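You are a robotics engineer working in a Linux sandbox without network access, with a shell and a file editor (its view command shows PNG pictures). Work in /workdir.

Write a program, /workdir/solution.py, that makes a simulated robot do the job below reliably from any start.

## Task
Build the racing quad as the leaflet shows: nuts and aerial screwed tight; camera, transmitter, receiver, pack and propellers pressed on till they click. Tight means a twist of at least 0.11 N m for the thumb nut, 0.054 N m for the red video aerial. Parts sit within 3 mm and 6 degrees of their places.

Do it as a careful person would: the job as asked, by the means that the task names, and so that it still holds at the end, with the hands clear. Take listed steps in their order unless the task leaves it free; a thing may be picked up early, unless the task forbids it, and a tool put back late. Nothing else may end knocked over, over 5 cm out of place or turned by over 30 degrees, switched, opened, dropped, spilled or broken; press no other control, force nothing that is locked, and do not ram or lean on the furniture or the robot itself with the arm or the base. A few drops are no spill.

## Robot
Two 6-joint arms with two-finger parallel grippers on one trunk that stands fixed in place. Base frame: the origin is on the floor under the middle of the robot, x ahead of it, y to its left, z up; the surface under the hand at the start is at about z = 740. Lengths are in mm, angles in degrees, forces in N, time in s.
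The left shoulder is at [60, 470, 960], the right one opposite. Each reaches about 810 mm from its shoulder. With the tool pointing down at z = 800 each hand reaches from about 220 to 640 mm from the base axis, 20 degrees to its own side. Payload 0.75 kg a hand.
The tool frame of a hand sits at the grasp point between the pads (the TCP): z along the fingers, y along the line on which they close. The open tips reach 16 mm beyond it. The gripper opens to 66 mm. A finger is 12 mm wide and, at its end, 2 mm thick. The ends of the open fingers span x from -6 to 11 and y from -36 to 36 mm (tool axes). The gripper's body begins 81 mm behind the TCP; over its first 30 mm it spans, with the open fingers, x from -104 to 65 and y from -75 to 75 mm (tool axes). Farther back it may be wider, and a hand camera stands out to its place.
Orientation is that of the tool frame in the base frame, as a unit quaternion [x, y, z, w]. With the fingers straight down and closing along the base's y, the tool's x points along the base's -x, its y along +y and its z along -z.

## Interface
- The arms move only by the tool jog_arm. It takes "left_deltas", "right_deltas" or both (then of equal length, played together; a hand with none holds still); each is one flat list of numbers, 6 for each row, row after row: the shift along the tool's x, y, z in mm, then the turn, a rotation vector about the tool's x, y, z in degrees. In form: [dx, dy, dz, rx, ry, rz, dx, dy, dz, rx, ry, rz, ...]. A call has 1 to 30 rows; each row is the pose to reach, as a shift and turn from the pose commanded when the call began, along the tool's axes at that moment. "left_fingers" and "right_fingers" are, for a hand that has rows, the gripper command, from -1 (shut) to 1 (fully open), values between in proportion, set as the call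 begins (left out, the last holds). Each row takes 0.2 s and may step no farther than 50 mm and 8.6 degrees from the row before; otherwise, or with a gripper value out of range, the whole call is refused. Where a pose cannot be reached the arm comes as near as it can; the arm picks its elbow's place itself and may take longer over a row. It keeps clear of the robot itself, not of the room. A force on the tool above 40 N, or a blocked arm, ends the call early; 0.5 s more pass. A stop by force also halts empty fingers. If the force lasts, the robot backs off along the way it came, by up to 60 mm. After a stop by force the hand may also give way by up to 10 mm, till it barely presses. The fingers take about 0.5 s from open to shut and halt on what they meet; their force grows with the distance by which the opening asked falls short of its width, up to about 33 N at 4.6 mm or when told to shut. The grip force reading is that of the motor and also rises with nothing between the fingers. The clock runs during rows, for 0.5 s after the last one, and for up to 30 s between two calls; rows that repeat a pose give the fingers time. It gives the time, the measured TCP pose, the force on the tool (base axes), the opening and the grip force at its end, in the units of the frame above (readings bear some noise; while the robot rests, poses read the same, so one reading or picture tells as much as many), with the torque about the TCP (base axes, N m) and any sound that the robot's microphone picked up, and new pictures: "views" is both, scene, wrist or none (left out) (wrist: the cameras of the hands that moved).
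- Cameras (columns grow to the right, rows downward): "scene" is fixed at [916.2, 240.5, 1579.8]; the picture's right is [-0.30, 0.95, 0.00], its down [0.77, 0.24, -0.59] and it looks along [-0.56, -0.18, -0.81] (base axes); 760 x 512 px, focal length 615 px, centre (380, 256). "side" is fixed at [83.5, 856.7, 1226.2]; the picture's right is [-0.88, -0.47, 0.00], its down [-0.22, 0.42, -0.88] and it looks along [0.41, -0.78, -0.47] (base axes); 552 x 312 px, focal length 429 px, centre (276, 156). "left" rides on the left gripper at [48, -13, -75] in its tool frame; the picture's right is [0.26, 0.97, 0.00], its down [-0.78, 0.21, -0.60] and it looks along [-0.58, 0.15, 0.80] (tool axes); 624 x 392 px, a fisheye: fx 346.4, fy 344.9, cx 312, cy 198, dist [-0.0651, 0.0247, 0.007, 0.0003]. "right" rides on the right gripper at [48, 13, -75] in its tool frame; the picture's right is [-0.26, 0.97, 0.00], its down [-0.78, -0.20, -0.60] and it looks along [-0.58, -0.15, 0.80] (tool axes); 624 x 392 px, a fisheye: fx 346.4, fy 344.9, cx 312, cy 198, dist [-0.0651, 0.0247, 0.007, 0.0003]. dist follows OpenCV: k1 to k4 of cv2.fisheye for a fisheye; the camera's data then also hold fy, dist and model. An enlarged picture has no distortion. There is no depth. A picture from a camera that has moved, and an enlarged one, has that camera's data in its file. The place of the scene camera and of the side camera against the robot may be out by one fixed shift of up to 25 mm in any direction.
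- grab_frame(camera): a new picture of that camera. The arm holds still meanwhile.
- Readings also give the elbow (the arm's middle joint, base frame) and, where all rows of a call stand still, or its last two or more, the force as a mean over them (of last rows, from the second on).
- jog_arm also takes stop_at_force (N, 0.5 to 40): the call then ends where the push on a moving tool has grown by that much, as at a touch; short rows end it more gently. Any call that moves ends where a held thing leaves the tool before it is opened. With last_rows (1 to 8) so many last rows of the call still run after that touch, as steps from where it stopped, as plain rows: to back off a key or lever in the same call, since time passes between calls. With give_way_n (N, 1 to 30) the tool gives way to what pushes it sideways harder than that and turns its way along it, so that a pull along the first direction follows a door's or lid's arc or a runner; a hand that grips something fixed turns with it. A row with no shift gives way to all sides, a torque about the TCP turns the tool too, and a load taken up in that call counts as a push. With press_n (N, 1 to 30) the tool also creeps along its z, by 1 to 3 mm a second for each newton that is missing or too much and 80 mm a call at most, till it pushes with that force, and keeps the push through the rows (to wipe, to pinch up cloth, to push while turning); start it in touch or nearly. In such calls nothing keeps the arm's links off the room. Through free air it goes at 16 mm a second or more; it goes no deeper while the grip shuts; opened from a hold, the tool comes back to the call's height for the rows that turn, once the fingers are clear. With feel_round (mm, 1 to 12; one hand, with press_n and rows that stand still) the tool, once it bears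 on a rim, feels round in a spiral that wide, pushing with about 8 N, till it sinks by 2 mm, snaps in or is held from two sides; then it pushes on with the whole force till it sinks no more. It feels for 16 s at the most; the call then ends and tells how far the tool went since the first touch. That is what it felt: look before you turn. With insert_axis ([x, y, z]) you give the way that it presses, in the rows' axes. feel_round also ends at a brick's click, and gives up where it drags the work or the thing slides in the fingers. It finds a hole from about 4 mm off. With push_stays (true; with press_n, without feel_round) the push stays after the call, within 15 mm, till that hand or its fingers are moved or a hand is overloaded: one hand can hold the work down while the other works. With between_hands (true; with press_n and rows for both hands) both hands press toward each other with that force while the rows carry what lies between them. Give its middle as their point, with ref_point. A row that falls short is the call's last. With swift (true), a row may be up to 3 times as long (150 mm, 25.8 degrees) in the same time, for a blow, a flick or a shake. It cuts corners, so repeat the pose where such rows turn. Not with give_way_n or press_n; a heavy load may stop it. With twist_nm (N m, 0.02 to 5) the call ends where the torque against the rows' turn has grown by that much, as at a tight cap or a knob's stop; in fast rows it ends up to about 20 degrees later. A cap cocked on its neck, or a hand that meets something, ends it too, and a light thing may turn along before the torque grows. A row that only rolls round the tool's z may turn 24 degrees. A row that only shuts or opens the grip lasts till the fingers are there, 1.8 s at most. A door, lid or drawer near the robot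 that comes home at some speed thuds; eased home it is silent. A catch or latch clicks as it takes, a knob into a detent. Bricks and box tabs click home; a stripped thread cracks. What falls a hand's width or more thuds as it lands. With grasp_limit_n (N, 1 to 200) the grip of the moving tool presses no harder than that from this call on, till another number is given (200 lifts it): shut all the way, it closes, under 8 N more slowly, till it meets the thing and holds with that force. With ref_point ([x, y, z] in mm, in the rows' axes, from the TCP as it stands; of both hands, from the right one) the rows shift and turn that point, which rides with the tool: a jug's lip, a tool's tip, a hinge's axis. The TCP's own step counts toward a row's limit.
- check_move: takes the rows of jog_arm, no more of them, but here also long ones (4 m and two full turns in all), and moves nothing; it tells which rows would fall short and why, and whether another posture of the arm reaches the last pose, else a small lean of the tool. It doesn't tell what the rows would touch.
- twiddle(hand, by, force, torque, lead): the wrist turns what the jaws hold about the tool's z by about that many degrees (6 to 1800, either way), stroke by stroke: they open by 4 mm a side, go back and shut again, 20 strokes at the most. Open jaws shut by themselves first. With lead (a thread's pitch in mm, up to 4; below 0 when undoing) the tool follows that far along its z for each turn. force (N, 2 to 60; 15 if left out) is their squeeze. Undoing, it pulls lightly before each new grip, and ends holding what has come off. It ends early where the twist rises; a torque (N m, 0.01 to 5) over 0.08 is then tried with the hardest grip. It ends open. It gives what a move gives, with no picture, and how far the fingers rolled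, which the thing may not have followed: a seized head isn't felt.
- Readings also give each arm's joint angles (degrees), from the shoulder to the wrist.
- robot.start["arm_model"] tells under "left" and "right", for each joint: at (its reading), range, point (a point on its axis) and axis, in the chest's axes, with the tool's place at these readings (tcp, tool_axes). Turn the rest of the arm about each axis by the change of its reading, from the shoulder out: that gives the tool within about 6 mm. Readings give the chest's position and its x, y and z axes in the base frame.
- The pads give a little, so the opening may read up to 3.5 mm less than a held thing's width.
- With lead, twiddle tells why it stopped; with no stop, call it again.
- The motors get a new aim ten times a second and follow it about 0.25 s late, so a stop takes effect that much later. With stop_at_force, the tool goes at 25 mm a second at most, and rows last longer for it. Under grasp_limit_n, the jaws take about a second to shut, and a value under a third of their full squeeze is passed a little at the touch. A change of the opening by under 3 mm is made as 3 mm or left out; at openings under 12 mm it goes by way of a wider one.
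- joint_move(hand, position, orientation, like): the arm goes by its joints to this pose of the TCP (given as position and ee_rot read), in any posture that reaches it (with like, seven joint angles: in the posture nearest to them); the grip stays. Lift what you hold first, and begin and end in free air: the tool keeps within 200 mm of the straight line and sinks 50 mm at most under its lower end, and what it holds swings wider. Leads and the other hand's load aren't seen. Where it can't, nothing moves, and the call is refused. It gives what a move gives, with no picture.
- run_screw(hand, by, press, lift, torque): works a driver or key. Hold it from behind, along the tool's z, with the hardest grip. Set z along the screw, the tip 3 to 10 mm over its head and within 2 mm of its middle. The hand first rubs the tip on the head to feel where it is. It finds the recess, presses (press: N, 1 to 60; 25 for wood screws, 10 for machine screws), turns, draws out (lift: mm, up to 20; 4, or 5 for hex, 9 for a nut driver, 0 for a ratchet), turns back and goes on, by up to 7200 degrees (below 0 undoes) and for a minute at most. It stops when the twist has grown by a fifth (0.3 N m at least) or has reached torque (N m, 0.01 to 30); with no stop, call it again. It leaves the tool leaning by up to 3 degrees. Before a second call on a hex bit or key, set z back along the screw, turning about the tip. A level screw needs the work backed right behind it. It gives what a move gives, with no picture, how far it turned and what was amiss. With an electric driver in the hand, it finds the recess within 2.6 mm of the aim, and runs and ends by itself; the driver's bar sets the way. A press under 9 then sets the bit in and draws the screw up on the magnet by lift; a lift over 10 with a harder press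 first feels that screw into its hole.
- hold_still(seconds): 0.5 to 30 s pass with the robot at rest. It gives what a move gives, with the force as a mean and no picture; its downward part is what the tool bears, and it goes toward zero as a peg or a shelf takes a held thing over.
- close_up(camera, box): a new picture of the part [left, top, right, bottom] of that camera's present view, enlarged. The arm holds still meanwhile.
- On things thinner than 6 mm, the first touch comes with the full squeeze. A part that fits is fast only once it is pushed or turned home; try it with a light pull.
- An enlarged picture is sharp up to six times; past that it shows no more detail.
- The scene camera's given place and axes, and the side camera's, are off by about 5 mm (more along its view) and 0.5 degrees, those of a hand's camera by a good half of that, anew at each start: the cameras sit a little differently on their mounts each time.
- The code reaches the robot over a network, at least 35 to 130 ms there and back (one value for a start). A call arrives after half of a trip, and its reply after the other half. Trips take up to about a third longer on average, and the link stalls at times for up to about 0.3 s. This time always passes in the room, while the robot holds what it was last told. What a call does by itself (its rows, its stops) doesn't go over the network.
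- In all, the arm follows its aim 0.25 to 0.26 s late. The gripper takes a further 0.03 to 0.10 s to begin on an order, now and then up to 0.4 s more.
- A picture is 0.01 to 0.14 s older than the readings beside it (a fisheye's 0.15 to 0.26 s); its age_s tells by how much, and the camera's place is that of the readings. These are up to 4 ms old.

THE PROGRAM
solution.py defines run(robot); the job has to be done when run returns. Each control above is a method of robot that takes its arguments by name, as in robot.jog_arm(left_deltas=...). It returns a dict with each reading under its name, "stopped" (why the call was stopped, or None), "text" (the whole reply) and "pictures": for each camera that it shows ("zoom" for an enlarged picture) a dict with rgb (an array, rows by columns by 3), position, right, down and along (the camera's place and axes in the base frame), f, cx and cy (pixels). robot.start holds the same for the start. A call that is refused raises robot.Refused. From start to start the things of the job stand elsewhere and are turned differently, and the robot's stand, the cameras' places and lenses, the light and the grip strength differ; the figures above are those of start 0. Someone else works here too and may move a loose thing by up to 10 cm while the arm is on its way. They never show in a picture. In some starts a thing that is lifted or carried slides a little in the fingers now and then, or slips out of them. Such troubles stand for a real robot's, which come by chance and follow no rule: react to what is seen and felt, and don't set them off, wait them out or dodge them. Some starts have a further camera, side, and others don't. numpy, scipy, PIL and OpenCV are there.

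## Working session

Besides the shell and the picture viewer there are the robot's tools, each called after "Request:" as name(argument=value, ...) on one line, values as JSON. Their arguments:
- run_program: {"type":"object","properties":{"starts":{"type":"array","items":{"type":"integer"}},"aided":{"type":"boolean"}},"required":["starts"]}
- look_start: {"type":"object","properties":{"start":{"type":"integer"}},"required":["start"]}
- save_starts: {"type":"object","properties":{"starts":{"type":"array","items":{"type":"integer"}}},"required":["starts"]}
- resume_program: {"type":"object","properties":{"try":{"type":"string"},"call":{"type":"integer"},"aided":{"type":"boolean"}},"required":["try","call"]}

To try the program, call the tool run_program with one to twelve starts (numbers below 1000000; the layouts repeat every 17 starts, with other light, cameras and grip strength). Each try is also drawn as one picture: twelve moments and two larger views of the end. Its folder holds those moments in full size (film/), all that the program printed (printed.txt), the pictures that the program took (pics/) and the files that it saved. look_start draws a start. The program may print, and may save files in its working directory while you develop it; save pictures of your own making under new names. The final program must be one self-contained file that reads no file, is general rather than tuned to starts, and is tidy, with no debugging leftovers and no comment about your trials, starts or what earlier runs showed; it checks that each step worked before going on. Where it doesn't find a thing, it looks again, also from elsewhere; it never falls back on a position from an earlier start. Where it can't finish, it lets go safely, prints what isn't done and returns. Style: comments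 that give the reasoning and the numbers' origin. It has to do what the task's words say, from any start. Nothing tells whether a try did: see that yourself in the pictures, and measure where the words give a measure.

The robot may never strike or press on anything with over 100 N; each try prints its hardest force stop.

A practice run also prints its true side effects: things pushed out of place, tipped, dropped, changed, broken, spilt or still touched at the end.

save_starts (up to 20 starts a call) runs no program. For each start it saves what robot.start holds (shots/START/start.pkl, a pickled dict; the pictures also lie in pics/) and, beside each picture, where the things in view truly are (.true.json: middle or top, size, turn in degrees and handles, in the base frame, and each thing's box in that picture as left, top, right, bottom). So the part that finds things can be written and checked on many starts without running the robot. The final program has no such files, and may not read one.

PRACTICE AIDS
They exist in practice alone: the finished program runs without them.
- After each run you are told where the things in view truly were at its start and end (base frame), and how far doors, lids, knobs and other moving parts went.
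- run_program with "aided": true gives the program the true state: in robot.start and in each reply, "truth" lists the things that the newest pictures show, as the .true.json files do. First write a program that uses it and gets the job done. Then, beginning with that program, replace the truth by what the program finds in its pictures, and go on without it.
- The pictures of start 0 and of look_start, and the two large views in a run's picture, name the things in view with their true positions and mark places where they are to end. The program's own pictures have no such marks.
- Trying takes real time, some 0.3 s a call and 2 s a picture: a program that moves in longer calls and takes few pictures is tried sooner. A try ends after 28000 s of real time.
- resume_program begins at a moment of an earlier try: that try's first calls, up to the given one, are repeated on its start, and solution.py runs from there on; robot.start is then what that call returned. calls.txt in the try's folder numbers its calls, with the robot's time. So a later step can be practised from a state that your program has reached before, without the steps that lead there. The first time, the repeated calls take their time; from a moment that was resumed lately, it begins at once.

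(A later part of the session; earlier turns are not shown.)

```bash
cd /workdir; cat src/l_look.py; cat /tmp/k.py; cat /tmp/r.py; cat exp/e29.py | tail -40
```

```text
# ============================================================================
# Getting about and looking: the survey, close looks, and the search for what
# is not where it was.
# ============================================================================
DOWN = np.diag([-1.0, 1, -1])           # the fingers down, the camera on the side away from the robot
# For each picture of an arm's survey: its aim from the mat's middle (y to the arm's own side),
# its distance, and how far it looks aside from the shoulder's line and off the vertical.
SURVEY = [(-150, 380, 290, -10, 22), (-30, 320, 300, 50, 32), (100, 380, 300, 10, 25), (100, 190, 310, 20, 28),
          (-30, 230, 290, -50, 30), (-150, 190, 290, 25, 22), (-150, 0, 300, -15, 25), (-30, 90, 300, 35, 32),
          (90, 10, 320, 0, 30)]


def mat_in_scene(data):
    """Roughly the middle of the mat: where a rectangle of its size is bluer than the wood around."""
    picture = Picture(data, pose(np.array([data[k] for k in ("right", "down", "along")]).T, data["position"]))
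    places = np.dstack(np.meshgrid(np.arange(160, 820, 4.0), np.arange(-680, 680, 4.0), [MAT], indexing="ij"))
    pixels = picture.project(places)[0]
    red, green, blue = np.moveaxis(lookup(picture.rgb.astype(np.float32), pixels), -1, 0)
    seen = (picture.inside(pixels) & (green > 70)).astype(np.float32)
    tint = np.clip((blue - red) / (green + 20), -0.4, 0.1) * seen
    inner, outer = (np.array([cv2.boxFilter(layer, -1, tuple(int(n) for n in (MAT_HALF[::-1] + rim) / 2), normalize=False)
                              for layer in (tint, seen)]) for rim in (0, 36))
    contrast = inner[0] / (inner[1] + 50) - (outer - inner)[0] / ((outer - inner)[1] + 50)
    contrast[(np.abs(places[..., :2] - (480, 0)) > (110, 200)).any(-1)] = -np.inf
    return places.reshape(-1, 3)[contrast.argmax(), :2]


def widened(covariance, lever):
    """The covariance of a pose anew for a point so far away."""
    return carry(lever) @ covariance @ carry(lever).T


class Lookout:
    """Both arms and the bench: it moves the hands about and keeps track of the parts."""

    def __init__(self, robot):
        self.arms = [Arm(robot, "left"), Arm(robot, "right")]
        self.bench = Bench(mat_in_scene(robot.start["pictures"]["scene"]))
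        self.parked = set()

    # ---------------------------------------------------------------- travel
    def park(self, arm):
        """Up and back beside its own shoulder, where the other arm never comes."""
        if arm not in self.parked:
            self._go(arm, arm.joints(pose(DOWN, (300, 430 * arm.sign, 1040))), 0)
            self.parked.add(arm)

    def travel(self, arm, goal, opening=None):
        if leeway(goal) < -1:
            return False
        for other in self.arms:
            if other is not arm:
                self.park(other)
        self.parked.discard(arm)
        return self._go(arm, goal, 3, opening)

    def _go(self, arm, goal, rest, opening=None):
        """Go on after a stop, unless it was for a part that slipped out."""
        for _ in range(3):
            if self._cross(arm, goal, rest, opening):
                return True
            if not arm.reply["stopped"] or arm.held and not arm.holding:
                break
        return False

    def _cross(self, arm, goal, rest, opening):
        """By the joints, and as low as is safe: straight up at both ends, then the shoulder raised if need be."""
        relief = self.bench.relief(arm.held)
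        load = apply(arm.in_hand, arm.held.shape.edge_points[:150]) if arm.held else None
        width = max(arm.width, opening or 0)

        def lift(q):
            ways = [arm.joints(shift(0, 0, height) @ arm.tool_at(q)) for height in (15, 30, 45, 60)]
            ways = np.array([q] + [way for way in ways if leeway(way) > 0])
            clear = relief.passes(arm.calibration.tool(ways), width, load)
            return list(ways[:clear.argmax() + 1 if clear.any() else None])

        up, down = lift(arm.q), lift(goal)[::-1]
        # Fingers that opened right here might knock against something tall.
        sweep = np.linspace(arm.width, width, 4)
        if width > arm.width + 3 and relief.finger_room(np.array([arm.tool] * 4), sweep, (7,))[0].min() < 3:
            arm.follow(up[1:], 20, 0)
            up = up[-1:]
        for raised in (0, 2, 4, 6, 9, 12, 16, 20):
            across = np.linspace(up[-1], down[0], 30) - raised * np.eye(6)[1]
            if relief.passes(arm.calibration.tool(across), width, load).all():
                break
        options = {} if opening is None else {arm.side + "_fingers": 2 * opening / OPEN - 1}
        return arm.follow(up[1:] + [across[0], across[-1]] + down, 26 if arm.held else 38, rest, **options)

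    def viewpoint(self, arm, target, distance, wish=None, earlier=()):
        """Joint angles for a picture of the target: along the wish, or else unlike the earlier pictures."""
        ray = unit((-0.42, 0.13 * arm.sign, 0.9))       # it passes well clear of the open fingers
        turn, dip, roll = (a.ravel() for a in np.meshgrid(
            np.arange(0, 360, 15), (20, 26, 32, 39, 47, 55), np.arange(-135, 181, 45)))
        R = spin(2, turn) @ spin(1, -dip) @ spin(2, roll) @ DOWN @ align(ray, Z)
        tools = pose(R, target - R @ (arm.mount[:3, 3] + distance * ray))
        q = arm.calibration.joints(tools, 0)
        cost = np.abs(q - arm.q).max(1) / 90 + (np.maximum(15 - leeway(q), 0) / 10) ** 2
        if wish is None:
            # Straight down, the lamps glare in the parts' tops.
            cost += ((dip - 30) / 16) ** 2
            for picture in earlier:
                apart = np.degrees(np.arccos(np.clip(R @ ray @ unit(target - picture.camera[:3, 3]), -1, 1)))
                cost += (np.maximum(45 - apart, 0) / 14) ** 2
        else:
            cost += 150 * (1 - R @ ray @ wish) + np.abs(roll) / 90
        order = np.argsort(np.where(leeway(q) > 5, cost, np.inf))[:min(200, (leeway(q) > 5).sum())]
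        order = order[self.bench.relief().passes(tools[order], OPEN)] if len(order) else order
        return arm.joints(tools[order[0]]) if len(order) else None

    # ------------------------------------------------------------ calibration
    def measure_fingers(self, arm):
        """The camera sits a little off its given place; the fingers in its picture tell by how much.

        By touch, the fingers are 2.8 mm farther along the line of sight than their outline suggests.
        """
        arm.fingers(22)
        arm.send([arm.aim] * 3)
        picture = arm.zoom(apply(arm.tool, (0, 0, 5)), 55)
        picture.camera, picture.blockers = EYE, []
        pair = Shape([s for side in (-1, 1) for s in finger(side, arm.width).solids[:2]], 1)
        only = pair.edge_points[:, 2] > -20
        found = fit(pair, inv(arm.mount), [picture], belief(0.4, 2.5), 5, most=1000, only=only)
        if found.edges > 0.4:
            arm.calibration.mount = inv(found.T @ shift(-2, 0.5 * arm.sign, 1.9))
        return found.edges > 0.4

    def survey(self, arm):
        """Pictures of this arm's half of the bench."""
        pictures = []
        for x, y, distance, aside, dip in SURVEY:
            target = np.r_[self.bench.middle + (x, y * arm.sign), MAT]
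            wish = rot(Z, heading(target - arm.shoulder) + aside * arm.sign) @ rot(Y, -dip) @ -Z
            q = self.viewpoint(arm, target, distance, wish)
            if q is not None and self.travel(arm, q, OPEN):
                pictures.append(arm.zoom())
        return pictures

    def calibrate(self, arm, pictures):
        """Learn the arm's errors from the grid in its first pictures, and give these their true cameras."""
        calibration = arm.calibration
        for round_ in range(3):
            fixes = []
            for picture in pictures:
                picture.camera = calibration.tool(picture.q) @ arm.mount
                grid = Grid(picture)
                prior = np.linalg.inv(calibration.doubt(picture.q)) / (4 if round_ == 1 else 1)
                found = grid.usable and (grid.track(picture.camera, prior) if round_ else grid.search(picture.camera))
                if found:
                    fixes.append((picture.q, found[0], np.linalg.inv(found[1] + belief(30, 100))))
                    picture.camera = found[0]
            if len(fixes) < 4:
                return False
            calibration.fixes = fixes
            calibration.learn(3) if round_ else calibration.begin()
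        return True

    def begin(self):
        """Calibrate both arms, tie them together by the base plate, and find the parts."""
        pictures, bench = [], self.bench
        for arm in self.arms:
            mine = []
            for attempt in range(3):
                for x in (-20, 70):
                    q = self.viewpoint(arm, np.r_[bench.middle + (x, 150 * arm.sign), MAT], 260)
                    if attempt or q is None or self.travel(arm, q) and self.measure_fingers(arm):
                        break
                mine += self.survey(arm)
                wide = 70 + 60 * attempt
                found = self.calibrate(arm, mine) and find_all(
                    [BASE], mine, bench.middle - (wide + 60, wide), bench.middle + (wide + 60, wide), bench.on_mat, [])
                if found:
                    break
            else:
                return False
            base = found[0][1].T
            if bench.base.T is None:
                self.bench = bench = Bench(base[:2, 3], base)
            # The grid leaves each arm's world in doubt by whole squares.
            step = np.r_[PITCH * np.round((bench.base.T - base)[:2, 3] / PITCH), 0]
            arm.calibration.shoulder = arm.calibration.shoulder + step
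            for picture in mine:
                picture.camera = shift(step) @ picture.camera
            pictures += mine
        self.recognise(pictures, *bench.box)
        if len(bench.loose()) < len(KIT):
            pictures = self.sweep() + pictures[::2]
            self.recognise(pictures, *bench.box)
        bench.note_clutter(pictures)
        return True

    # ---------------------------------------------------------------- looking
    def snap(self, arm, target=None, radius=70.0, host=None, free=True):
        """A picture whose camera is placed by the grid, and then by the edges of a thing whose pose is known.

        'Free' pictures, taken with the hand touching nothing, also better the calibration.
        """
        picture = arm.zoom(target, radius)
        doubt = arm.calibration.doubt(arm.q) * (2 if free else 9)
        grid = Grid(picture, self.bench.on_mat)
        found = grid.usable and grid.track(picture.camera, np.linalg.inv(doubt))
        if found:
            picture.camera, information = found
            doubt = np.linalg.inv(information + np.linalg.inv(doubt))
            if free:
                arm.calibration.fixes.append((arm.q, picture.camera, np.linalg.inv(information + belief(30, 100))))
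                arm.calibration.learn(1)
        if host:
            held = [(arm.held.shape, picture.camera @ inv(arm.mount) @ arm.in_hand)] if arm.held else []
            others = nearby(host.shape, host.T, self.bench.others(host, arm.held)) + held
            doubt = widened(doubt, host.centre - picture.camera[:3, 3]) + np.linalg.inv(belief(0.3, 0.4))
            picture.host = fit(host.shape, host.T, [picture], np.linalg.inv(doubt), 2.5, others, 900)
            if picture.host.edges > 0.35:
                picture.camera = host.T @ inv(picture.host.T) @ picture.camera
        arm.truly(picture.camera)
        return picture

    def nearest(self, point):
        """The arm for a look at a point: the nearer one, or the one that is out if it is nearly as near."""
        def effort(arm):
            return max(norm(point - arm.shoulder), 660) - 30 * (arm not in self.parked)

        return min((arm for arm in self.arms if not arm.held), key=effort)

    def look(self, target, radius, count, distance, earlier=(), arm=None, host=None):
        """So many pictures of a place, from different sides."""
        arm, pictures = arm or self.nearest(target), []
        for _ in range(count):
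            for farther in (0, 40, 90):
                q = self.viewpoint(arm, target, distance + farther, earlier=[*earlier, *pictures])
                if q is not None:
                    break
            if q is not None and self.travel(arm, q, OPEN):
                pictures.append(self.snap(arm, target, radius, host))
        return pictures

    def recognise(self, pictures, low, high):
        """Check the loose parts that these pictures show within a box, and find those that are missing."""
        bench = self.bench
        for thing in bench.loose():
            points = apply(thing.T, thing.shape.face_points[:30])
            if (low < thing.centre[:2]).all() and (thing.centre[:2] < high).all() \
                    and sum(picture.shows(points).mean() for picture in pictures) > 1.5 \
                    and not best_fit(thing.kind, [thing.T], pictures, bench.others(thing)):
                bench.lose(thing)
        missing = [thing for thing in bench.things if thing.T is None]
        for kind, found in find_all([thing.kind for thing in missing], pictures, low, high, bench.on_mat, bench.others()):
            thing = min((thing for thing in missing if thing.kind is kind and thing.T is None),
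                        key=lambda thing: norm((thing.last - found.T)[:3, 3]))
            thing.T = bench.rested(kind, found.T, 3.5)
            bench.explain(thing)

    def inspect(self, thing, arm=None):
        """Measure a loose part from near by.  False if it is not there."""
        kind, pictures = thing.kind, []
        radius = max(thing.shape.radius + 20, 55)
        for count in (3 if kind.aliases[3:] else 2, 2):
            pictures += self.look(thing.centre, radius, count, max(165, 2.4 * radius), pictures, arm)
            others = self.bench.others(thing)
            found = pictures and best_fit(kind, [thing.T], pictures, others, True)
            if not found:
                found = pictures and find_all([kind], pictures, thing.centre[:2] - 70, thing.centre[:2] + 70,
                                              self.bench.on_mat, others)
                found = found and found[0][1]
            if found and found.quality > 0.5:
                break
        if not found:
            self.bench.lose(thing)
            return False
        found = fit(thing.shape, found.T, pictures, belief(3, 1.5), 1.5, nearby(thing.shape, found.T, others), 900)
        thing.T = self.bench.rested(kind, found.T, 1.2)
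        return True

    def search(self, thing):
        """Look for a part round its last place, on top of other things too, and then all over the bench."""
        bench, kind = self.bench, thing.kind
        low, high = bench.box
        last = apply(thing.last, thing.shape.centre)
        if last[2] > 0:
            pictures = []
            for dx, dy in ((0, 0), (-55, -55), (-55, 55), (55, 55), (55, -55)):
                target = np.r_[np.clip(last[:2] + (dx, dy), low + 50, high - 60), MAT]
                pictures += self.look(target, 200, 1, 250, pictures[-2:])
            self.recognise(pictures, np.maximum(last[:2] - 150, low), np.minimum(last[:2] + 150, high))
            if thing.T is None:
                pictures += self.look(np.r_[last[:2], MAT + 25], 110, 3, 190)
                found = find_fallen(kind, thing.last, pictures, bench.on_mat, bench.others())
                note(what='fallen', q=found and found.quality, T=found and found.T)
                thing.T = found and found.T
        if thing.T is None:
            self.recognise(self.sweep(), low, high)
        return thing.T is not None

    def sweep(self):
        """Pictures of the whole bench, nearer than those of the survey."""
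        pictures = []
        for arm in sorted(self.arms, key=lambda arm: arm in self.parked):
            for x, y in itertools.product((-150, -20, 100), (390, 280, 170, 50)):
                target = np.r_[self.bench.middle + (x, (440 - y if x == -20 else y) * arm.sign), MAT]
                pictures += self.look(target, 200, 1, 250, pictures[-2:], arm)
        return pictures


exec(open('/workdir/dev/ck.py').read())
for s,k,i in (('55',462,5),('53',1469,16)):
    b,seats=load('030_start'+s,k);B=b.bench;seat=seats[i]
    for th in B.loose():
        if th.kind is seat.kind and th.T[2,2]<.95:
            print(th.kind.name,th.T[:3,3],th.T[2,:3],heading(th.T[:3,0]),B.middle);h=B.heights(B.known(th))
            for d in (0,2,4,7):
                r=Relief(h-d);print(d,[(sl,slope,grip_costs(b.arms,th.kind,th.T[None],r,sl,slope).min((0,2)).round(1).tolist()) for sl in (3,1) for slope in (.45,.65)])
            sp=free_spots(B,th,b.arms,False);print('spots',len(sp),(sp[:,2,2]>.99).sum(),tumble(B,b.arms,th))
"""every kind in every rest: is there a way?"""
exec(open('/workdir/dev/ck.py').read())
Thing.taker=None
b,seats=load('028_start40',1405);bench=b.bench
for i in map(int,sys.argv[1:]):
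    seat=seats[i];th=seat.part;kind=th.kind;T0=th.T
    gone=[s.part for s in seats[i+1:]];saved=[t.T for t in gone]
    for t in gone: t.T=None
    out=[]
    for rest in kind.rests:
        th.T=shift(bench.middle[0]-20,bench.middle[1]+(190 if i<9 else -175),MAT)@pose(rot(Z,35))@rest;th.fresh=False;th.seat=None;th.failed=[];way=''
        for k in range(5):
            l=plan(bench,b.arms,th,seat);tb=False
            if not l: l=tumble(bench,b.arms,th);tb=True
            if not l: way+='X';break
            way+='T' if tb else 'D' if l.direct else 'r'
            if l.direct: break
            th.T=kind.settled(l.goal,MAT)
        out.append(f'{rest[2,:3].round(1).tolist()}{way}'.replace(' ','').replace('.0',''))
    print(kind.name,*out,flush=True);th.T=T0;th.seat=seat
    for t,T in zip(gone,saved): t.T=T
CAP[0]=230
_t0=_time.time();UNTIL[0]=_t0+14*60
def run(robot):
    b=Builder(robot);TAG[0]='begin';print('t0',_time.strftime('%H:%M:%S',_time.gmtime()))
    if not b.begin(): return print('no begin')
    B=b.bench;seats=b.to_do=b.seats();checkpoint((b,seats),'begin');print(B.middle,robot.n)
    quad=[Thing(s.kind,s.place) for s in seats[:4]];B.site=B.footprint(quad).maps[16]>0;B.bare&=~B.site
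    def fill(i):
        TAG[0]=seats[i].name;ok=b.fill(seats[i]);print(f'#{i}',ok,seats[i].done,robot.n,round(_time.time()-_t0));checkpoint((b,seats),seats[i].name)
    if B.middle[0]>510:
        TAG[0]='pull';nut=min((t for t in B.loose() if t.kind is NUT),key=lambda t:norm(t.T[:2,3]-(469,-242)));print('nut',nut.T[:3,3],B.strange.sum())
        b.inspect(nut);keep=NUT.grips.costs.copy();B.strange[:]=False
        ax=(nut.T[:3,:3]@NUT.grips.tools[:,:3,1].T).T;NUT.grips.costs[np.abs(ax@unit((0.97,-0.25,0)))<np.cos(np.radians(5.5))]=np.inf
        starts,c=first_grips(b.arms,nut,B.relief(nut));k,a,g=np.unravel_index(c.argmin(),c.shape);NUT.grips.costs[:]=keep
        got=b.pick(nut,Plan(0,b.arms[a],g,starts[k],nut.T,False));print('pick',got,robot.n)
        if got: b.drop_off(b.arms[a])
        else:
            b.inspect(nut);print('nut',nut.T[:3,3]);print('aside',b.bring(nut),robot.n)
        fill(8)
    else:
        fill(8);fill(9 if B.middle[1]<-75 else 12)
    b.leave()
```

```bash
cd /workdir; cat dev/ck.py; ls runs | tail -15; ls runs/*030*64* runs/*030*64*/film 2>/dev/null | head -60; cat /tmp/n.py; cat /tmp/f.py
```

```text
exec(open('/workdir/dev/show.py').read().split("if __name__")[0])
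exec(open('/workdir/dev/logwrap.py').read())
class _Dummy: n=0
_R[0]=_Dummy()
def load(run,k=-1):
    fs=sorted(glob.glob(f'/workdir/runs/{run}*/ckpt_*.pkl'),key=lambda f:int(f.split('_')[-1][:-4]))
    f=fs[k] if k<20 else next(f for f in fs if f.endswith(f'_{k}.pkl'));print(f);return restore(f)
def mapim(bench):
    h=bench.heights(bench.known());im=np.dstack([np.clip((h-735)*5,0,255)]*3).astype(np.uint8);im[...,1]+=(bench.bare*50).astype(np.uint8)*(im[...,1]<200)
    m=(bench.middle-Relief.LOW).astype(int);return np.ascontiguousarray(im[m[0]-220:m[0]+200,max(m[1]-480,0):m[1]+480])
class Refused(Exception): pass
028_start48
028_start49
029_start54
029_start57
029_start66
030_start53
030_start55
030_start56
030_start60
030_start61
030_start63
030_start64
030_start67
030_start71
030_start74
runs/030_start64:
calls.txt
ckpt_1091.pkl
ckpt_130.pkl
ckpt_1308.pkl
ckpt_1351.pkl
ckpt_1386.pkl
ckpt_1541.pkl
ckpt_1594.pkl
ckpt_1625.pkl
ckpt_1664.pkl
ckpt_1695.pkl
ckpt_172.pkl
ckpt_201.pkl
ckpt_244.pkl
ckpt_276.pkl
ckpt_305.pkl
ckpt_361.pkl
ckpt_638.pkl
ckpt_683.pkl
ckpt_730.pkl
ckpt_833.pkl
ckpt_931.pkl
ckpt_95.pkl
film
film.png
log.pkl
pics
printed.txt
solution.py

runs/030_start64/film:
00_0s.png
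01_58s.png
02_193s.png
03_362s.png
04_565s.png
05_861s.png
06_1312s.png
07_1620s.png
08_1996s.png
09_2460s.png
10_3354s.png
11_3887s.png
exec(open('/workdir/dev/lib.py').read())
s,a,b=sys.argv[1],int(sys.argv[2]),int(sys.argv[3]);skip=sys.argv[4].split(',') if len(sys.argv)>4 else []
def f(k,v):
    if isinstance(v,np.ndarray):
        if v.shape==(4,4): return f'{k}={v[:3,3].round(1).tolist()}up{v[2,:3].round(2).tolist()}h{heading(v[:3,0]):.0f}'
        if v.ndim==2: v=v[np.abs(v).max(1).argmax()]
        if v.shape==(6,): v=np.r_[np.degrees(v[:3]),v[3:]]
        return f'{k}={v.round(1).tolist()}'
    return f'{k}={v:.2f}' if isinstance(v,(float,np.floating)) else f'{k}={v}'
for l in load_log(f'/workdir/runs/{s}/log.pkl' if '_' in s else f'/workdir/runs/030_start{s}/log.pkl'):
    if l['k']=='note' and a<=l['call']<=b and l['what'] not in skip+['state']:
        print(l['call'],l['what'],' '.join(f(k,v) for k,v in l.items() if k not in('k','call','tag','what','in_hand','n')).replace(', ',',')[:170])
exec(open('/workdir/dev/ck.py').read())
b,seats=load('030_start56',150);R=Run('030_start56');arm=b.arms[0]
th=next(t for t in b.bench.things if t.kind is MOTOR_ARM and abs(t.T[0,3]-488)<8)
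ih=next(n for n in R.notes if n['what']=='weigh' and n['call']==160)['in_hand']
for n in (162,166):
    p=R.pic(n);arm.held=th;arm.in_hand=ih;arm.weighed=.62;t=time.time();print(b.weigh(arm,p),arm.weighed,np.degrees(log_rot((arm.in_hand@inv(ih))[:3,:3])),time.time()-t)
b,seats=load('030_start61',310);R=Run('030_start61');seat=seats[6];th=next(t for t in b.bench.things if t.kind is TRANSMITTER);th.T=None
for ns in ((434,436,438),(413,415)):
  ps=[R.pic(l['n']) for l in R.pics if ns[0]-1<=l['n']<=ns[-1]];oth=b.bench.others();print([p.n if hasattr(p,'n') else 0 for p in ps])
  for dz in (0,4,8):
    f=fit(th.shape,shift(0,0,dz)@seat.place,ps,belief(8,3),4,nearby(th.shape,seat.place,oth),300);g=best_fit(TRANSMITTER,[shift(0,0,dz)@seat.place],ps,oth,True)
    print(dz,round(f.quality,2),f.T[:3,3],f.T[2,:3],overlaps(th.shape,f.T,oth),g and g.quality)
```

```bash
cd /workdir; cat src/j_bench.py src/i_kit.py; sed -n 1,400p src/h_find.py | grep -n "^def \|^class "
```

```text
# ============================================================================
# What lies on the bench, and how much room it leaves a hand.
# ============================================================================
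MAT_HALF = np.array([150.0, 390.0])     # the jig is in the middle of the mat
LEAFLET = 172.0                         # this far behind the jig's middle it rises, leaning away at 45 degrees


class Thing:
    """A part: its pose (None while it is not known) and, once it is mounted, its seat."""

    def __init__(self, kind, T=None):
        self.kind, self.shape, self.T, self.seat = kind, kind.shape, T, None
        self.last = shift(0, 0, -999)   # where it was when it went missing
        self.fresh = True               # it still lies where it was first seen
        self.failed = []                # grips that did not work

    @property
    def centre(self):
        return apply(self.T, self.shape.centre)


def skin(solids, step):
    """Points about a step apart all over the sides of four-sided solids."""
    points = []
    for solid in solids:
        for face in solid.faces:
            a, b, c, d = solid.vertices[list(face)]
            u, v = (np.linspace(0, 1, int(max(norm(p), norm(q)) / step) + 2)[:, None]
                    for p, q in ((b - a, c - d), (d - a, c - b)))
            points.append(((1 - v[:, None]) * (a + u * (b - a)) + v[:, None] * (d + u * (c - d))).reshape(-1, 3))
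    return np.unique(np.concatenate(points).round(1), axis=0)


FINGER_SKIN = np.r_[skin(FINGERS[1].solids[:1], 5.5), skin(FINGERS[1].solids[1:], 11)]
BODY_SKIN = skin([Solid("black", rect(*box[:4]), *box[4:]) for box in BODY_BOXES], 22)
SLACK = 5.0                             # each open finger stands this far off the part


class Relief:
    """The height of everything, on a 1 mm grid, with its outlines grown by several margins."""

    LOW, HIGH = np.array([0, -660]), np.array([900, 660])
    MARGINS = (2, 4, 7, 16)

    def __init__(self, heights):
        self.maps = {}
        for k in range(1, self.MARGINS[-1] + 1):
            heights = cv2.dilate(heights, cv2.getStructuringElement(cv2.MORPH_CROSS if k % 2 else cv2.MORPH_RECT, (3, 3)))
            if k in self.MARGINS:
                self.maps[k] = heights

    @classmethod
    def cells(cls, points):
        size = cls.HIGH - cls.LOW
        x, y = (np.clip(points[..., k] + (0.5 - cls.LOW[k]), 0, size[k] - 1).astype(np.int32) for k in (0, 1))
        return x * size[1] + y

    def over(self, points, margin):
        """The least height of each set of points over the relief."""
        return (points[..., 2] - self.maps[margin].take(self.cells(points))).min(-1)

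    def finger_room(self, tools, openings, margins=(2,)):
        """The least height of the fingers over the relief, for each pose and each margin."""
        local = FINGER_SKIN + np.minimum(openings, OPEN)[:, None, None] / 2 * Y
        local = np.concatenate([local, local * (1, -1, 1)], 1).astype(np.float32)
        points = local @ np.swapaxes(tools[:, :3, :3], 1, 2).astype(np.float32) + tools[:, None, :3, 3].astype(np.float32)
        cells = self.cells(points)
        return [(points[..., 2] - self.maps[margin].take(cells)).min(-1) for margin in margins]

    def crowding(self, tools, widths, least):
        """A cost for each pose of a hand round so wide a part; infinite without room for the least slack."""
        cost = np.full(len(tools), np.inf)
        body = apply(tools.astype(np.float32), BODY_SKIN)
        free = np.nonzero(self.over(body, 7) > 3)[0]
        tight = self.finger_room(tools[free], widths[free] + 2 * least)[0]
        free, tight = free[tight > 0.8], tight[tight > 0.8]
        wide = np.array(self.finger_room(tools[free], widths[free] + 2 * SLACK, self.MARGINS[:3]))
        cost[free] = 0.6 * np.maximum(2 - tight, 0) + (1.5, 1, 0.4) @ (wide < 0.5) \
            + 0.1 * np.clip(12 - self.over(body[free], 16), 0, 12)
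        return cost

    def opening(self, tool, width, least):
        """How wide to open round a part: by the full slack if there is room."""
        openings = np.minimum(width + 2 * np.linspace(SLACK, least, 4), OPEN)
        clear = self.finger_room(np.array([tool] * 4), openings)[0] > 0.5
        return float(openings[clear.argmax() if clear.any() else -1])

    def passes(self, tools, width, load=None):
        """For each pose, whether a hand and the points that it carries are well clear of everything."""
        fingers = FINGER_SKIN + width / 2 * Y
        points = np.r_[BODY_SKIN, fingers, fingers * (1, -1, 1), np.zeros((0, 3)) if load is None else load]
        return self.over(apply(tools, points), 16) > 14


class Bench:
    """The base plate in its jig, the parts, and the fixed things around them."""

    def __init__(self, middle, base=None):
        self.base = Thing(BASE, base)
        self.things = [Thing(kind) for kind in KIT]
        self.middle = np.array(middle)
        places = np.dstack(np.meshgrid(*map(np.arange, Relief.LOW, Relief.HIGH), indexing="ij"))
        x, y = np.moveaxis(places, -1, 0)
        self.ground = np.where(self.on_mat(places), MAT, TABLE).astype(np.float32)
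        behind = (x > self.middle[0] + LEAFLET) & (np.abs(y - self.middle[1]) < 220)
        self.ground[behind] += x[behind] - self.middle[0] - LEAFLET + 5
        # The robot's own platform, and the column of each arm.
        self.ground[x < 165] = 865
        self.ground[np.hypot(x - 60, np.abs(y) - 470) < 105] = 1000
        self.bare = self.on_mat(places)
        self.strange, self.site = np.zeros_like(self.bare), np.zeros_like(self.bare)

    def on_mat(self, points):
        return (np.abs(points[..., :2] - self.middle) < MAT_HALF).all(-1)

    @property
    def box(self):
        """Where parts may lie: from the table's near edge to the leaflet, and 80 mm past the mat's ends."""
        return self.middle - (215, MAT_HALF[1] + 80), self.middle + (LEAFLET, MAT_HALF[1] + 80)

    def known(self, *but):
        return [thing for thing in [self.base] + self.things if thing.T is not None and thing not in but]

    def loose(self):
        return [thing for thing in self.things if thing.T is not None and not thing.seat]

    def lose(self, thing):
        thing.last, thing.T, thing.seat, thing.fresh = thing.T, None, None, False

    def move(self, thing, T):
        """Give a thing a new pose, and take along what is mounted on it."""
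        for other in self.things:
            if other.seat and other.seat.host is thing:
                self.move(other, T @ inv(thing.T) @ other.T)
        thing.T = T

    def correct(self, host, T):
        """Take a new measure of a mounted part.  The top plate has no play to speak of, so it tells for the whole quad."""
        root = self.base if host.kind is TOP else host
        self.move(root, T @ inv(host.T) @ root.T)

    def others(self, *but):
        return [(thing.shape, thing.T) for thing in self.known(*but)]

    def heights(self, things):
        heights = np.where(self.strange, np.maximum(self.ground, MAT + 12), self.ground)
        for thing in things:
            points = apply(thing.T, np.r_[thing.shape.face_points, thing.shape.edge_points])
            np.maximum.at(heights.reshape(-1), Relief.cells(points), points[:, 2])
        return heights

    def footprint(self, things):
        """How far these things stand out from the ground."""
        return Relief(self.heights(things) - self.heights([]))

    def relief(self, *but):
        return Relief(self.heights(self.known(*but)))

    def floor(self, kind, T):
        """The highest ground under a part on the mat."""
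        return max(MAT, self.heights([]).take(Relief.cells(apply(T, kind.shape.face_points))).max())

    def rested(self, kind, T, within):
        """The pose laid flat on the mat or the table, if no corner has to move more than so much for it."""
        corners = apply(T, kind.shape.vertices)
        flat = kind.settled(T, MAT if self.on_mat(apply(T, kind.balance)) else TABLE)
        return flat if np.linalg.norm(apply(flat, kind.shape.vertices) - corners, axis=1).max() < within else T

    def vacate(self, thing):
        """A part has left its place: the mat is bare there, unless the part stood on a rest or a pin."""
        under = self.footprint([thing])
        if thing.kind is AERIAL and thing.fresh or thing.T[2, 2] > 0.998 and thing.T[2, 3] > MAT + 5 and thing.fresh:
            self.ground[under.maps[2] > 0] = thing.T[2, 3] + (0 if thing.kind in (MOTOR_ARM, TOP) else 10)
        else:
            self.bare |= (under.maps[16] > 0) & (self.ground == MAT)
        thing.fresh = False

    def note_clutter(self, pictures):
        """Whatever is seen on the mat and is no part is a rest or a pin, up to 12 mm high."""
        volume = Volume(pictures, *self.box, self.on_mat, self.others(), MAT + 12)
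        back = np.c_[np.eye(2)[::-1], Relief.LOW - volume.low[:2]] / volume.STEP[0]
        bare, seen, wood = (cv2.warpAffine(
            volume.level(z, channel)[1], back, self.ground.shape[::-1], flags=cv2.INTER_LINEAR | cv2.WARP_INVERSE_MAP)
            for z, channel in ((MAT, -2), (MAT, -1), (MAT + 7, HUES.index("wood"))))
        inner = cv2.erode(self.bare.astype(np.uint8), np.ones((17, 17), np.uint8)) > 0
        parts = self.footprint(self.known())
        self.ground[inner & (wood > 0.5) & (parts.maps[2] == 0)] = MAT + 8
        self.strange = inner & (seen > 0.6) & (bare < 0.55 * seen) & (parts.maps[16] == 0)
        # A part that lies on the mat itself hides bare mat, even if someone else takes it away.
        lying = [thing for thing in self.loose() if thing.kind is not AERIAL
                 and apply(thing.T, thing.shape.vertices)[:, 2].min() < MAT + 2]
        self.bare &= (bare > 0.45) | (self.footprint(lying).maps[16] > 0) & (self.ground == MAT)

    def note_pins(self, points):
        self.strange.reshape(-1)[Relief.cells(points)] = True

    def explain(self, thing):
        """A part that is found late may be what was taken for clutter."""
        self.strange &= self.footprint([thing]).maps[16] == 0


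# ============================================================================
# The parts, and where each may be gripped.
# ============================================================================
FINGERS = {side: finger(side) for side in (-1, 1)}
PAD = np.array([2.5, 0, 12.0])          # the middle of what touches: 4 mm behind the tips, in the tool's frame


class Grips:
    """All the ways to hold a shape: poses of the tool in the shape's frame, widths and costs.

    A row names the middle between two faces, their axis, their distance and a cost.
    The axis None stands for every diameter of something that is round about z.
    Each grip comes once more 2 mm shallower, for where the tips would meet the ground.
    """

    STEP = 10

    def __init__(self, shape, rows):
        tools, extras = [], []
        for (centre, axis, width, cost), shallow in itertools.product(rows, (0, 1)):
            for y in spin(2, np.arange(10 * shallow, 360, 20)) @ Y if axis is None else (axis, -axis):
                z = np.array([rot(y, a) @ (X if y[2] else Z) for a in range(5 * shallow, 360, self.STEP)])
                R = np.stack([np.cross(y, z), np.tile(y, (len(z), 1)), z], -1)
                tools.append(pose(R, centre - R @ (PAD + 2 * shallow * Z)))
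                extras += [(width, cost + 0.6 * shallow)] * len(z)
        self.tools, (self.widths, self.costs) = np.concatenate(tools), np.array(extras, float).T
        points = np.r_[shape.face_points[:250], shape.vertices]
        self.costs[self._pinched(apply(inv(self.tools), points), self.widths[:, None])] = np.inf

    @staticmethod
    def _pinched(points, widths):
        """Whether the fingers would close on something other than the faces, or the body meet the part."""
        x, y, z = np.moveaxis(points, -1, 0)
        cuts = np.array(FINGER_CUTS[::-1]).T
        x0, x1, y0 = (np.interp(z, cuts[0], column) for column in cuts[1:4])
        return ((z < 17) & (x > x0 - 1) & (x < x1 + 1) & (np.abs(y) - widths / 2 > y0 + 1.2) | (z < -55)).any(1)

    def rolled(self, steps):
        """For each grip, the index of the one that comes in so many steps farther round its axis."""
        count, index = 360 // self.STEP, np.arange(len(self.tools))
        return index - index % count + (index + steps) % count


BASE = Kind("base plate", base_plate(), "red", (0, 0, -3))
MOTOR_ARM = Kind("motor arm", motor_arm(), "red", (80, 0, 9), grips=[
    ((36, 0, 3), Y, 13.1, 0), ((62, 0, 3), Y, 13.1, 0.2), ((72, 0, 3), Y, 13.1, 0.4),
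    ((MOTOR, 0, 16), None, 24.1, 1.5), ((62, 0, 3), Z, 6.5, 2)])
CONTROLLER = Kind("speed controller", speed_controller(), "green", (2, 0, 4.5), grips=[
    ((0, 0, 6), Y, 42, 0), ((6, 0, 5.5), X, 54, 1.5)])
FLIGHT = Kind("flight controller", flight_controller(), "blue", (0, 0, 4.5), grips=[
    ((0, 0, 6), Y, 42.2, 0), ((0, 0, 5.5), X, 42, 1.5)])
CAMERA = Kind("camera", nose_camera(), "red", (-1, 0, 12), grips=[
    ((0, 0, 18), Y, 19, 0), ((0, 0, 12), Y, 19, 0.1), ((-4.45, 0, 15), X, 27.9, 0.6), ((0, 0, 12), Z, 24, 0.3)])
TRANSMITTER = Kind("transmitter", transmitter(), "gold", (0.5, 0, 8), grips=[
    ((0, 0, 11), Y, 24, 0), ((0, 0, 11), X, 22.2, 0), ((0, 0, 8), Y, 24, 0.1), ((0, 0, 8), X, 22.2, 0.1),
    ((SOCKET, 0, 23.5), None, 5.8, 2.5)])
TOP = Kind("top plate", top_plate(), "orange", (0, 0, 2), grips=[
    ((4, 0, 9.5), Y, 41.2, 0), ((0, 0, 2), Y, 56.2, 1), ((-12, 0, 9.5), Y, 41.2, 0.5), ((20, 0, 9.5), Y, 41.2, 0.5)])
NUT = Kind("thumb nut", thumb_nut(), "gold", (0, 0, 5.525), 0, True, grips=[((0, 0, 6.8), None, 13.8, 0)], least=0.57)
PACK = Kind("pack", race_pack(), "yellow", (0.5, 0, 13), grips=[
    ((0, 0, 18), Y, 34, 0), ((-16, 0, 18), Y, 34, 1), ((16, 0, 18), Y, 34, 1), ((0, 0, 13), Y, 34, 0.3),
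    ((0, 0, 13), Z, 26, 0.3)])
RECEIVER = Kind("receiver", receiver(), "cream", (0, 0, 6), 4, grips=[((0, 0, 8), X, 22, 0), ((0, 0, 8), Y, 22, 0)])
AERIAL = Kind("aerial", aerial(), "red", (0, 0, 36), 0, grips=[((0, 0, 63), None, 18, 0)])
# Its head hides its foot from a camera that looks along it, within 16 degrees.
AERIAL.grips.costs += 8 * (AERIAL.grips.tools[:, 2, :3] @ unit((48, 0, -75) - PAD) > np.cos(np.radians(16)))
PURPLE, GREEN = (Kind(colour + " propeller", propeller(colour, pitch), colour, (0, 0, 4.45), 2, True,
                      grips=[((0, 0, 6.3), X, 12.8, 0), ((0, 0, 4.45), Z, 8.9, 2)])
                 for colour, pitch in (("purple", -21), ("green", 21)))
KIT = [TOP, PACK, AERIAL, FLIGHT, CONTROLLER, CAMERA, TRANSMITTER, RECEIVER] + 2 * [PURPLE, GREEN] \
    + 4 * [MOTOR_ARM, NUT]


10:class Kind:
96:class Volume:
240:def best_views(pictures, shape, T, count=4):
247:def overlaps(shape, T, others):
254:def nearby(shape, T, others, reach=80):
259:def best_fit(kind, guesses, pictures, others, thorough=False):
281:def find_all(kinds, pictures, low, high, on_mat, others):
308:def find_fallen(kind, T, pictures, on_mat, others):
```

```bash
cd /workdir; sed -n 240,326p src/h_find.py; python3 /tmp/n.py 56 150 200; python3 /tmp/n.py 53 1380 1700 turn,press; python3 /tmp/n.py 64 1590 1700 turn,press; cat runs/030_start64/printed.txt | tail -5
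```

```text
def best_views(pictures, shape, T, count=4):
    """The pictures that show most of a thing, and largest."""
    points = apply(T, shape.face_points[:30])
    worth = [p.shows(points).mean() * min(p.f / norm(points.mean(0) - p.camera[:3, 3]), 5) for p in pictures]
    return [pictures[i] for i in np.argsort(worth)[::-1][:count] if worth[i] > 0.3 * max(worth)]


def overlaps(shape, T, others):
    """Whether a thing would reach well into one of the others."""
    points = shape.face_points[:150] - 1.5 * shape.face_normals[:150]
    points = apply(T, points[shape.depth(points) < -1])
    return any((other.depth(apply(inv(at), points)) < -0.7).mean() > 0.05 for other, at in others)


def nearby(shape, T, others, reach=80):
    centre = apply(T, shape.centre)
    return [(other, at) for other, at in others if norm(apply(at, other.centre) - centre) < reach + other.radius]


def best_fit(kind, guesses, pictures, others, thorough=False):
    """The best fit from these guesses at one place, if there is a likely one."""
    near = nearby(kind.shape, guesses[0], others)
    pictures = best_views(pictures, kind.shape, guesses[0])

    def worth(found):
        # The more edges a pose explains, the better; and a part seldom lies on its back.
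        quality = found.quality + 0.02 * np.trunc(1.25 * found.T[2, 2]) - overlaps(kind.shape, found.T, near)
        return (quality - 0.3) * found.length ** 0.7

    def fitted(T, reach):
        found = fit(kind.shape, T, pictures, belief(8, 3), reach, near, 300)
        found.T = max((found.T @ like for like in kind.likes), key=lambda T: round(T[2, 2], 3))
        return found

    best = max((fitted(T, 4) for T in guesses), key=worth)
    for _ in range(2 if thorough else 1):
        if best.quality > 0.33:
            best = max([best] + [fitted(best.T @ alias, 3) for alias in kind.aliases], key=worth)
    return best if best.quality > kind.least and worth(best) > 0 else None


def find_all(kinds, pictures, low, high, on_mat, others):
    """Pairs of kind and fit for as many of these parts as the pictures show within a box.

    Large parts come first and are then masked, since they smear their colour far around.
    The last pass looks at whatever is left over, for parts that hide their telltale colour.
    """
    found, others, wanted = [], list(others), list(kinds)
    for least, hue in ((25, None), (0, None), (0, None), (0, HUES.index("any"))):
        now = collections.Counter(kind for kind in wanted if kind.shape.radius > least)
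        if not now:
            continue
        volume = Volume(pictures, low, high, on_mat, others, MAT + (81 if AERIAL in now else 51))
        guesses, fits = {kind: volume.guesses(kind, count + 3, hue or kind.telltale, MAT + 9)
                         for kind, count in now.items()}, []
        del volume
        for kind, places in guesses.items():
            enough = max([0.3] + [0.65 * tries[0][0] for tries in places])
            fits += [(kind, best_fit(kind, [T for _, T in tries[:4]], pictures, others))
                     for tries in places if tries[0][0] > enough]
        for kind, one in sorted((pair for pair in fits if pair[1]), key=lambda pair: -pair[1].quality):
            if kind in wanted and not overlaps(kind.shape, one.T, nearby(kind.shape, one.T, others)):
                wanted.remove(kind)
                found.append((kind, one))
                others.append((kind.shape, one.T))
    return found


def find_fallen(kind, T, pictures, on_mat, others):
    """The fit of a part that fell from this pose and may lie on other things, or None.

    Nothing is masked now, so there are more false guesses; those inside known things are left out.
    """
    centre = apply(T, kind.balance)
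    reach = kind.shape.radius + 90
    volume = Volume(pictures, centre[:2] - reach, centre[:2] + reach, on_mat, [], MAT + 130)
    places = [[at for _, at in tries[:3]] for tries in volume.guesses(kind, 12, kind.telltale, MAT + 50)]
    # It may also have come straight down, and then it can lean on anything.
    template = kind.template(pose(T[:3, :3]))
    falls = [volume.climb(kind, about(centre - fall * Z, rot(*tip)) @ shift(0, 0, -fall) @ T, template)
             for fall in np.arange(0, centre[2] - MAT, 7) for tip in ((X, 0), (X, 18), (X, -18), (Y, 18), (Y, -18))]
    places += [[at] for _, at in sorted(falls, key=lambda one: -one[0])[:5]]
    fits = [best_fit(kind, guesses, pictures, others) for guesses in places
            if not any(shape is kind.shape and kind.apart(guesses[0], at) < 10 for shape, at in others)]
    return max(filter(None, fits), key=lambda found: (found.quality - 0.3) * found.length ** 0.7, default=None)


154 leg kind=motor arm seat=True side=left cost=3.78 direct=True
156 hover q=0.74 off=[-0.0,0.1,-0.1,0.0,0.0,0.2]
158 grip width=11.80 expected=13.10 high=-0.48
160 weigh q=0.62 T=[486.8,387.5,791.9]up[0.01,-0.01,1.0]h-90 kind=motor arm
162 weigh q=0.17 T=[462.7,25.6,820.7]up[-0.02,-0.0,1.0]h-137 kind=motor arm
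166 weigh q=0.22 T=[394.2,19.8,805.6]up[0.18,0.04,0.98]h-22 kind=motor arm
172 sight q=0.28 off=[-0.4,-0.3,-0.2,0.7,-0.1,-0.6]
189 fallen q=0.64 T=[398.6,-62.0,757.9]up[0.3,0.49,-0.82]h82
193 noplan kind=motor arm
197 leg kind=pack seat=False side=right cost=0.15 direct=True
199 hover q=0.82 off=[-0.0,-0.0,0.0,-0.1,0.1,0.0]
1384 sight q=0.63 off=[-0.0,-0.2,-0.0,0.2,-0.0,-0.7]
1399 noplan kind=purple propeller
1403 leg kind=purple propeller seat=False side=right cost=0.14 direct=True
1405 hover q=0.85 off=[-0.1,-0.0,0.1,-0.0,0.1,0.2]
1409 grip width=11.80 expected=12.80 high=-0.99
1411 weigh q=0.79 T=[447.1,-310.7,790.3]up[-0.02,0.02,1.0]h-177 kind=purple propeller
1414 weigh q=0.78 T=[432.2,-175.4,776.6]up[-0.06,0.01,1.0]h8 kind=purple propeller
1422 sight q=0.63 off=[0.0,-0.0,0.0,0.0,-0.0,-0.1]
1427 noplan kind=purple propeller
1431 leg kind=green propeller seat=False side=right cost=0.15 direct=True
1433 hover q=0.83 off=[0.1,0.0,-0.0,0.0,0.0,0.3]
1435 grip width=11.80 expected=12.80 high=-0.71
1437 weigh q=0.81 T=[361.4,-311.5,792.4]up[-0.0,0.0,1.0]h-180 kind=green propeller
1440 weigh q=0.87 T=[396.9,-175.1,772.9]up[-0.02,0.0,1.0]h-3 kind=green propeller
1448 sight q=0.63 off=[0.0,-0.0,0.0,0.0,-0.0,-0.0]
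1453 noplan kind=purple propeller
1457 leg kind=green propeller seat=False side=right cost=0.16 direct=True
1459 hover q=0.86 off=[0.0,0.1,0.0,-0.0,0.0,0.3]
1461 grip width=11.80 expected=12.80 high=-0.87
1463 weigh q=0.82 T=[320.8,-310.5,792.5]up[0.01,0.0,1.0]h-180 kind=green propeller
1466 weigh q=0.86 T=[481.7,-175.2,778.5]up[-0.0,0.03,1.0]h17 kind=green propeller
1600 sight q=0.71 off=[0.1,-0.1,0.4,0.3,-0.6,-1.1]
1604 leg kind=green propeller seat=True side=right cost=0.65 direct=True
1606 hover q=0.88 off=[-0.0,-0.0,0.0,0.2,0.1,0.4]
1608 grip width=11.60 expected=12.80 high=-0.42
1610 weigh q=0.88 T=[403.5,-350.2,791.7]up[-0.02,-0.0,1.0]h170 kind=green propeller
1612 weigh q=0.87 T=[562.0,-124.1,823.7]up[0.03,-0.02,1.0]h153 kind=green propeller
1616 weigh q=0.88 T=[561.4,-122.8,789.6]up[-0.0,0.01,1.0]h155 kind=green propeller
1616 aim misses=[-0.1,-0.3,-1.4] tries=0
1618 weigh q=0.88 T=[561.4,-122.8,782.9]up[-0.0,0.01,1.0]h155 kind=green propeller
1618 engage misses=[-0.2,-0.3,3.1] force=[-0.8,-1.8,1.0]
1629 sight q=0.72 off=[0.4,-0.0,1.0,0.8,-0.1,-0.1]
1633 leg kind=green propeller seat=True side=right cost=0.68 direct=True
1636 hover q=0.88 off=[0.1,0.1,-0.1,0.1,0.2,0.3]
1638 grip width=12.00 expected=12.80 high=-0.44
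1640 weigh q=0.85 T=[360.4,-349.9,791.7]up[0.01,0.0,1.0]h-180 kind=green propeller
1643 weigh q=0.85 T=[397.0,43.4,824.4]up[-0.03,0.02,1.0]h-8 kind=green propeller
1649 weigh q=0.85 T=[399.2,42.7,791.1]up[-0.0,-0.0,1.0]h-5 kind=green propeller
1649 aim misses=[-0.8,-0.0,0.1] tries=0
1656 weigh q=0.85 T=[398.7,43.4,791.5]up[0.0,-0.0,1.0]h-5 kind=green propeller
1656 aim misses=[0.0,-0.2,0.5] tries=1
1658 weigh q=0.84 T=[398.9,43.6,783.6]up[0.01,-0.01,1.0]h-5 kind=green propeller
1658 engage misses=[0.1,-0.5,3.7] force=[-0.1,0.6,1.1]
1668 sight q=0.75 off=[0.6,0.1,0.9,0.2,-0.4,-1.1]
1672 leg kind=purple propeller seat=True side=right cost=0.18 direct=True
1674 hover q=0.88 off=[-0.0,0.0,0.0,0.1,0.0,0.1]
1676 grip width=12.00 expected=12.80 high=-0.05
1678 weigh q=0.85 T=[446.5,-349.8,791.6]up[-0.02,-0.01,1.0]h-180 kind=purple propeller
1680 weigh q=0.84 T=[396.2,-121.7,817.8]up[-0.01,-0.03,1.0]h-118 kind=purple propeller
1682 weigh q=0.85 T=[397.3,-121.6,791.1]up[0.0,-0.01,1.0]h-115 kind=purple propeller
1682 aim misses=[0.1,0.5,0.2] tries=0
1684 weigh q=0.84 T=[398.7,-120.0,788.3]up[-0.01,-0.0,1.0]h-115 kind=purple propeller
1684 engage misses=[-2.0,0.4,8.5] force=[-3.3,-3.2,13.9]
1689 weigh q=0.83 T=[396.6,-120.5,782.7]up[-0.0,-0.0,1.0]h-115 kind=purple propeller
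1689 engage misses=[-0.2,-0.7,2.9] force=[-0.8,-0.9,3.7]
clear 130|#0 172|#1 201|#2 244|#3 276|#4 305|#5 361|635:snap #6 638|680:snap #7 683|#8 730|#9 833|#10 931|#11 1091|#12 1308|1348:snap #13 1351|1383:snap #14 1386|1419:pop 1420:snap 1424:pop 1425:snap 1433:pop 1434:snap 1440:pop 1539:snap #15 1541|1591:snap #16 1594|1622:snap #17 1625|1661:snap #18 1664|1692:snap #19 1695|The quad is built.
cpu 235 MB 523
```

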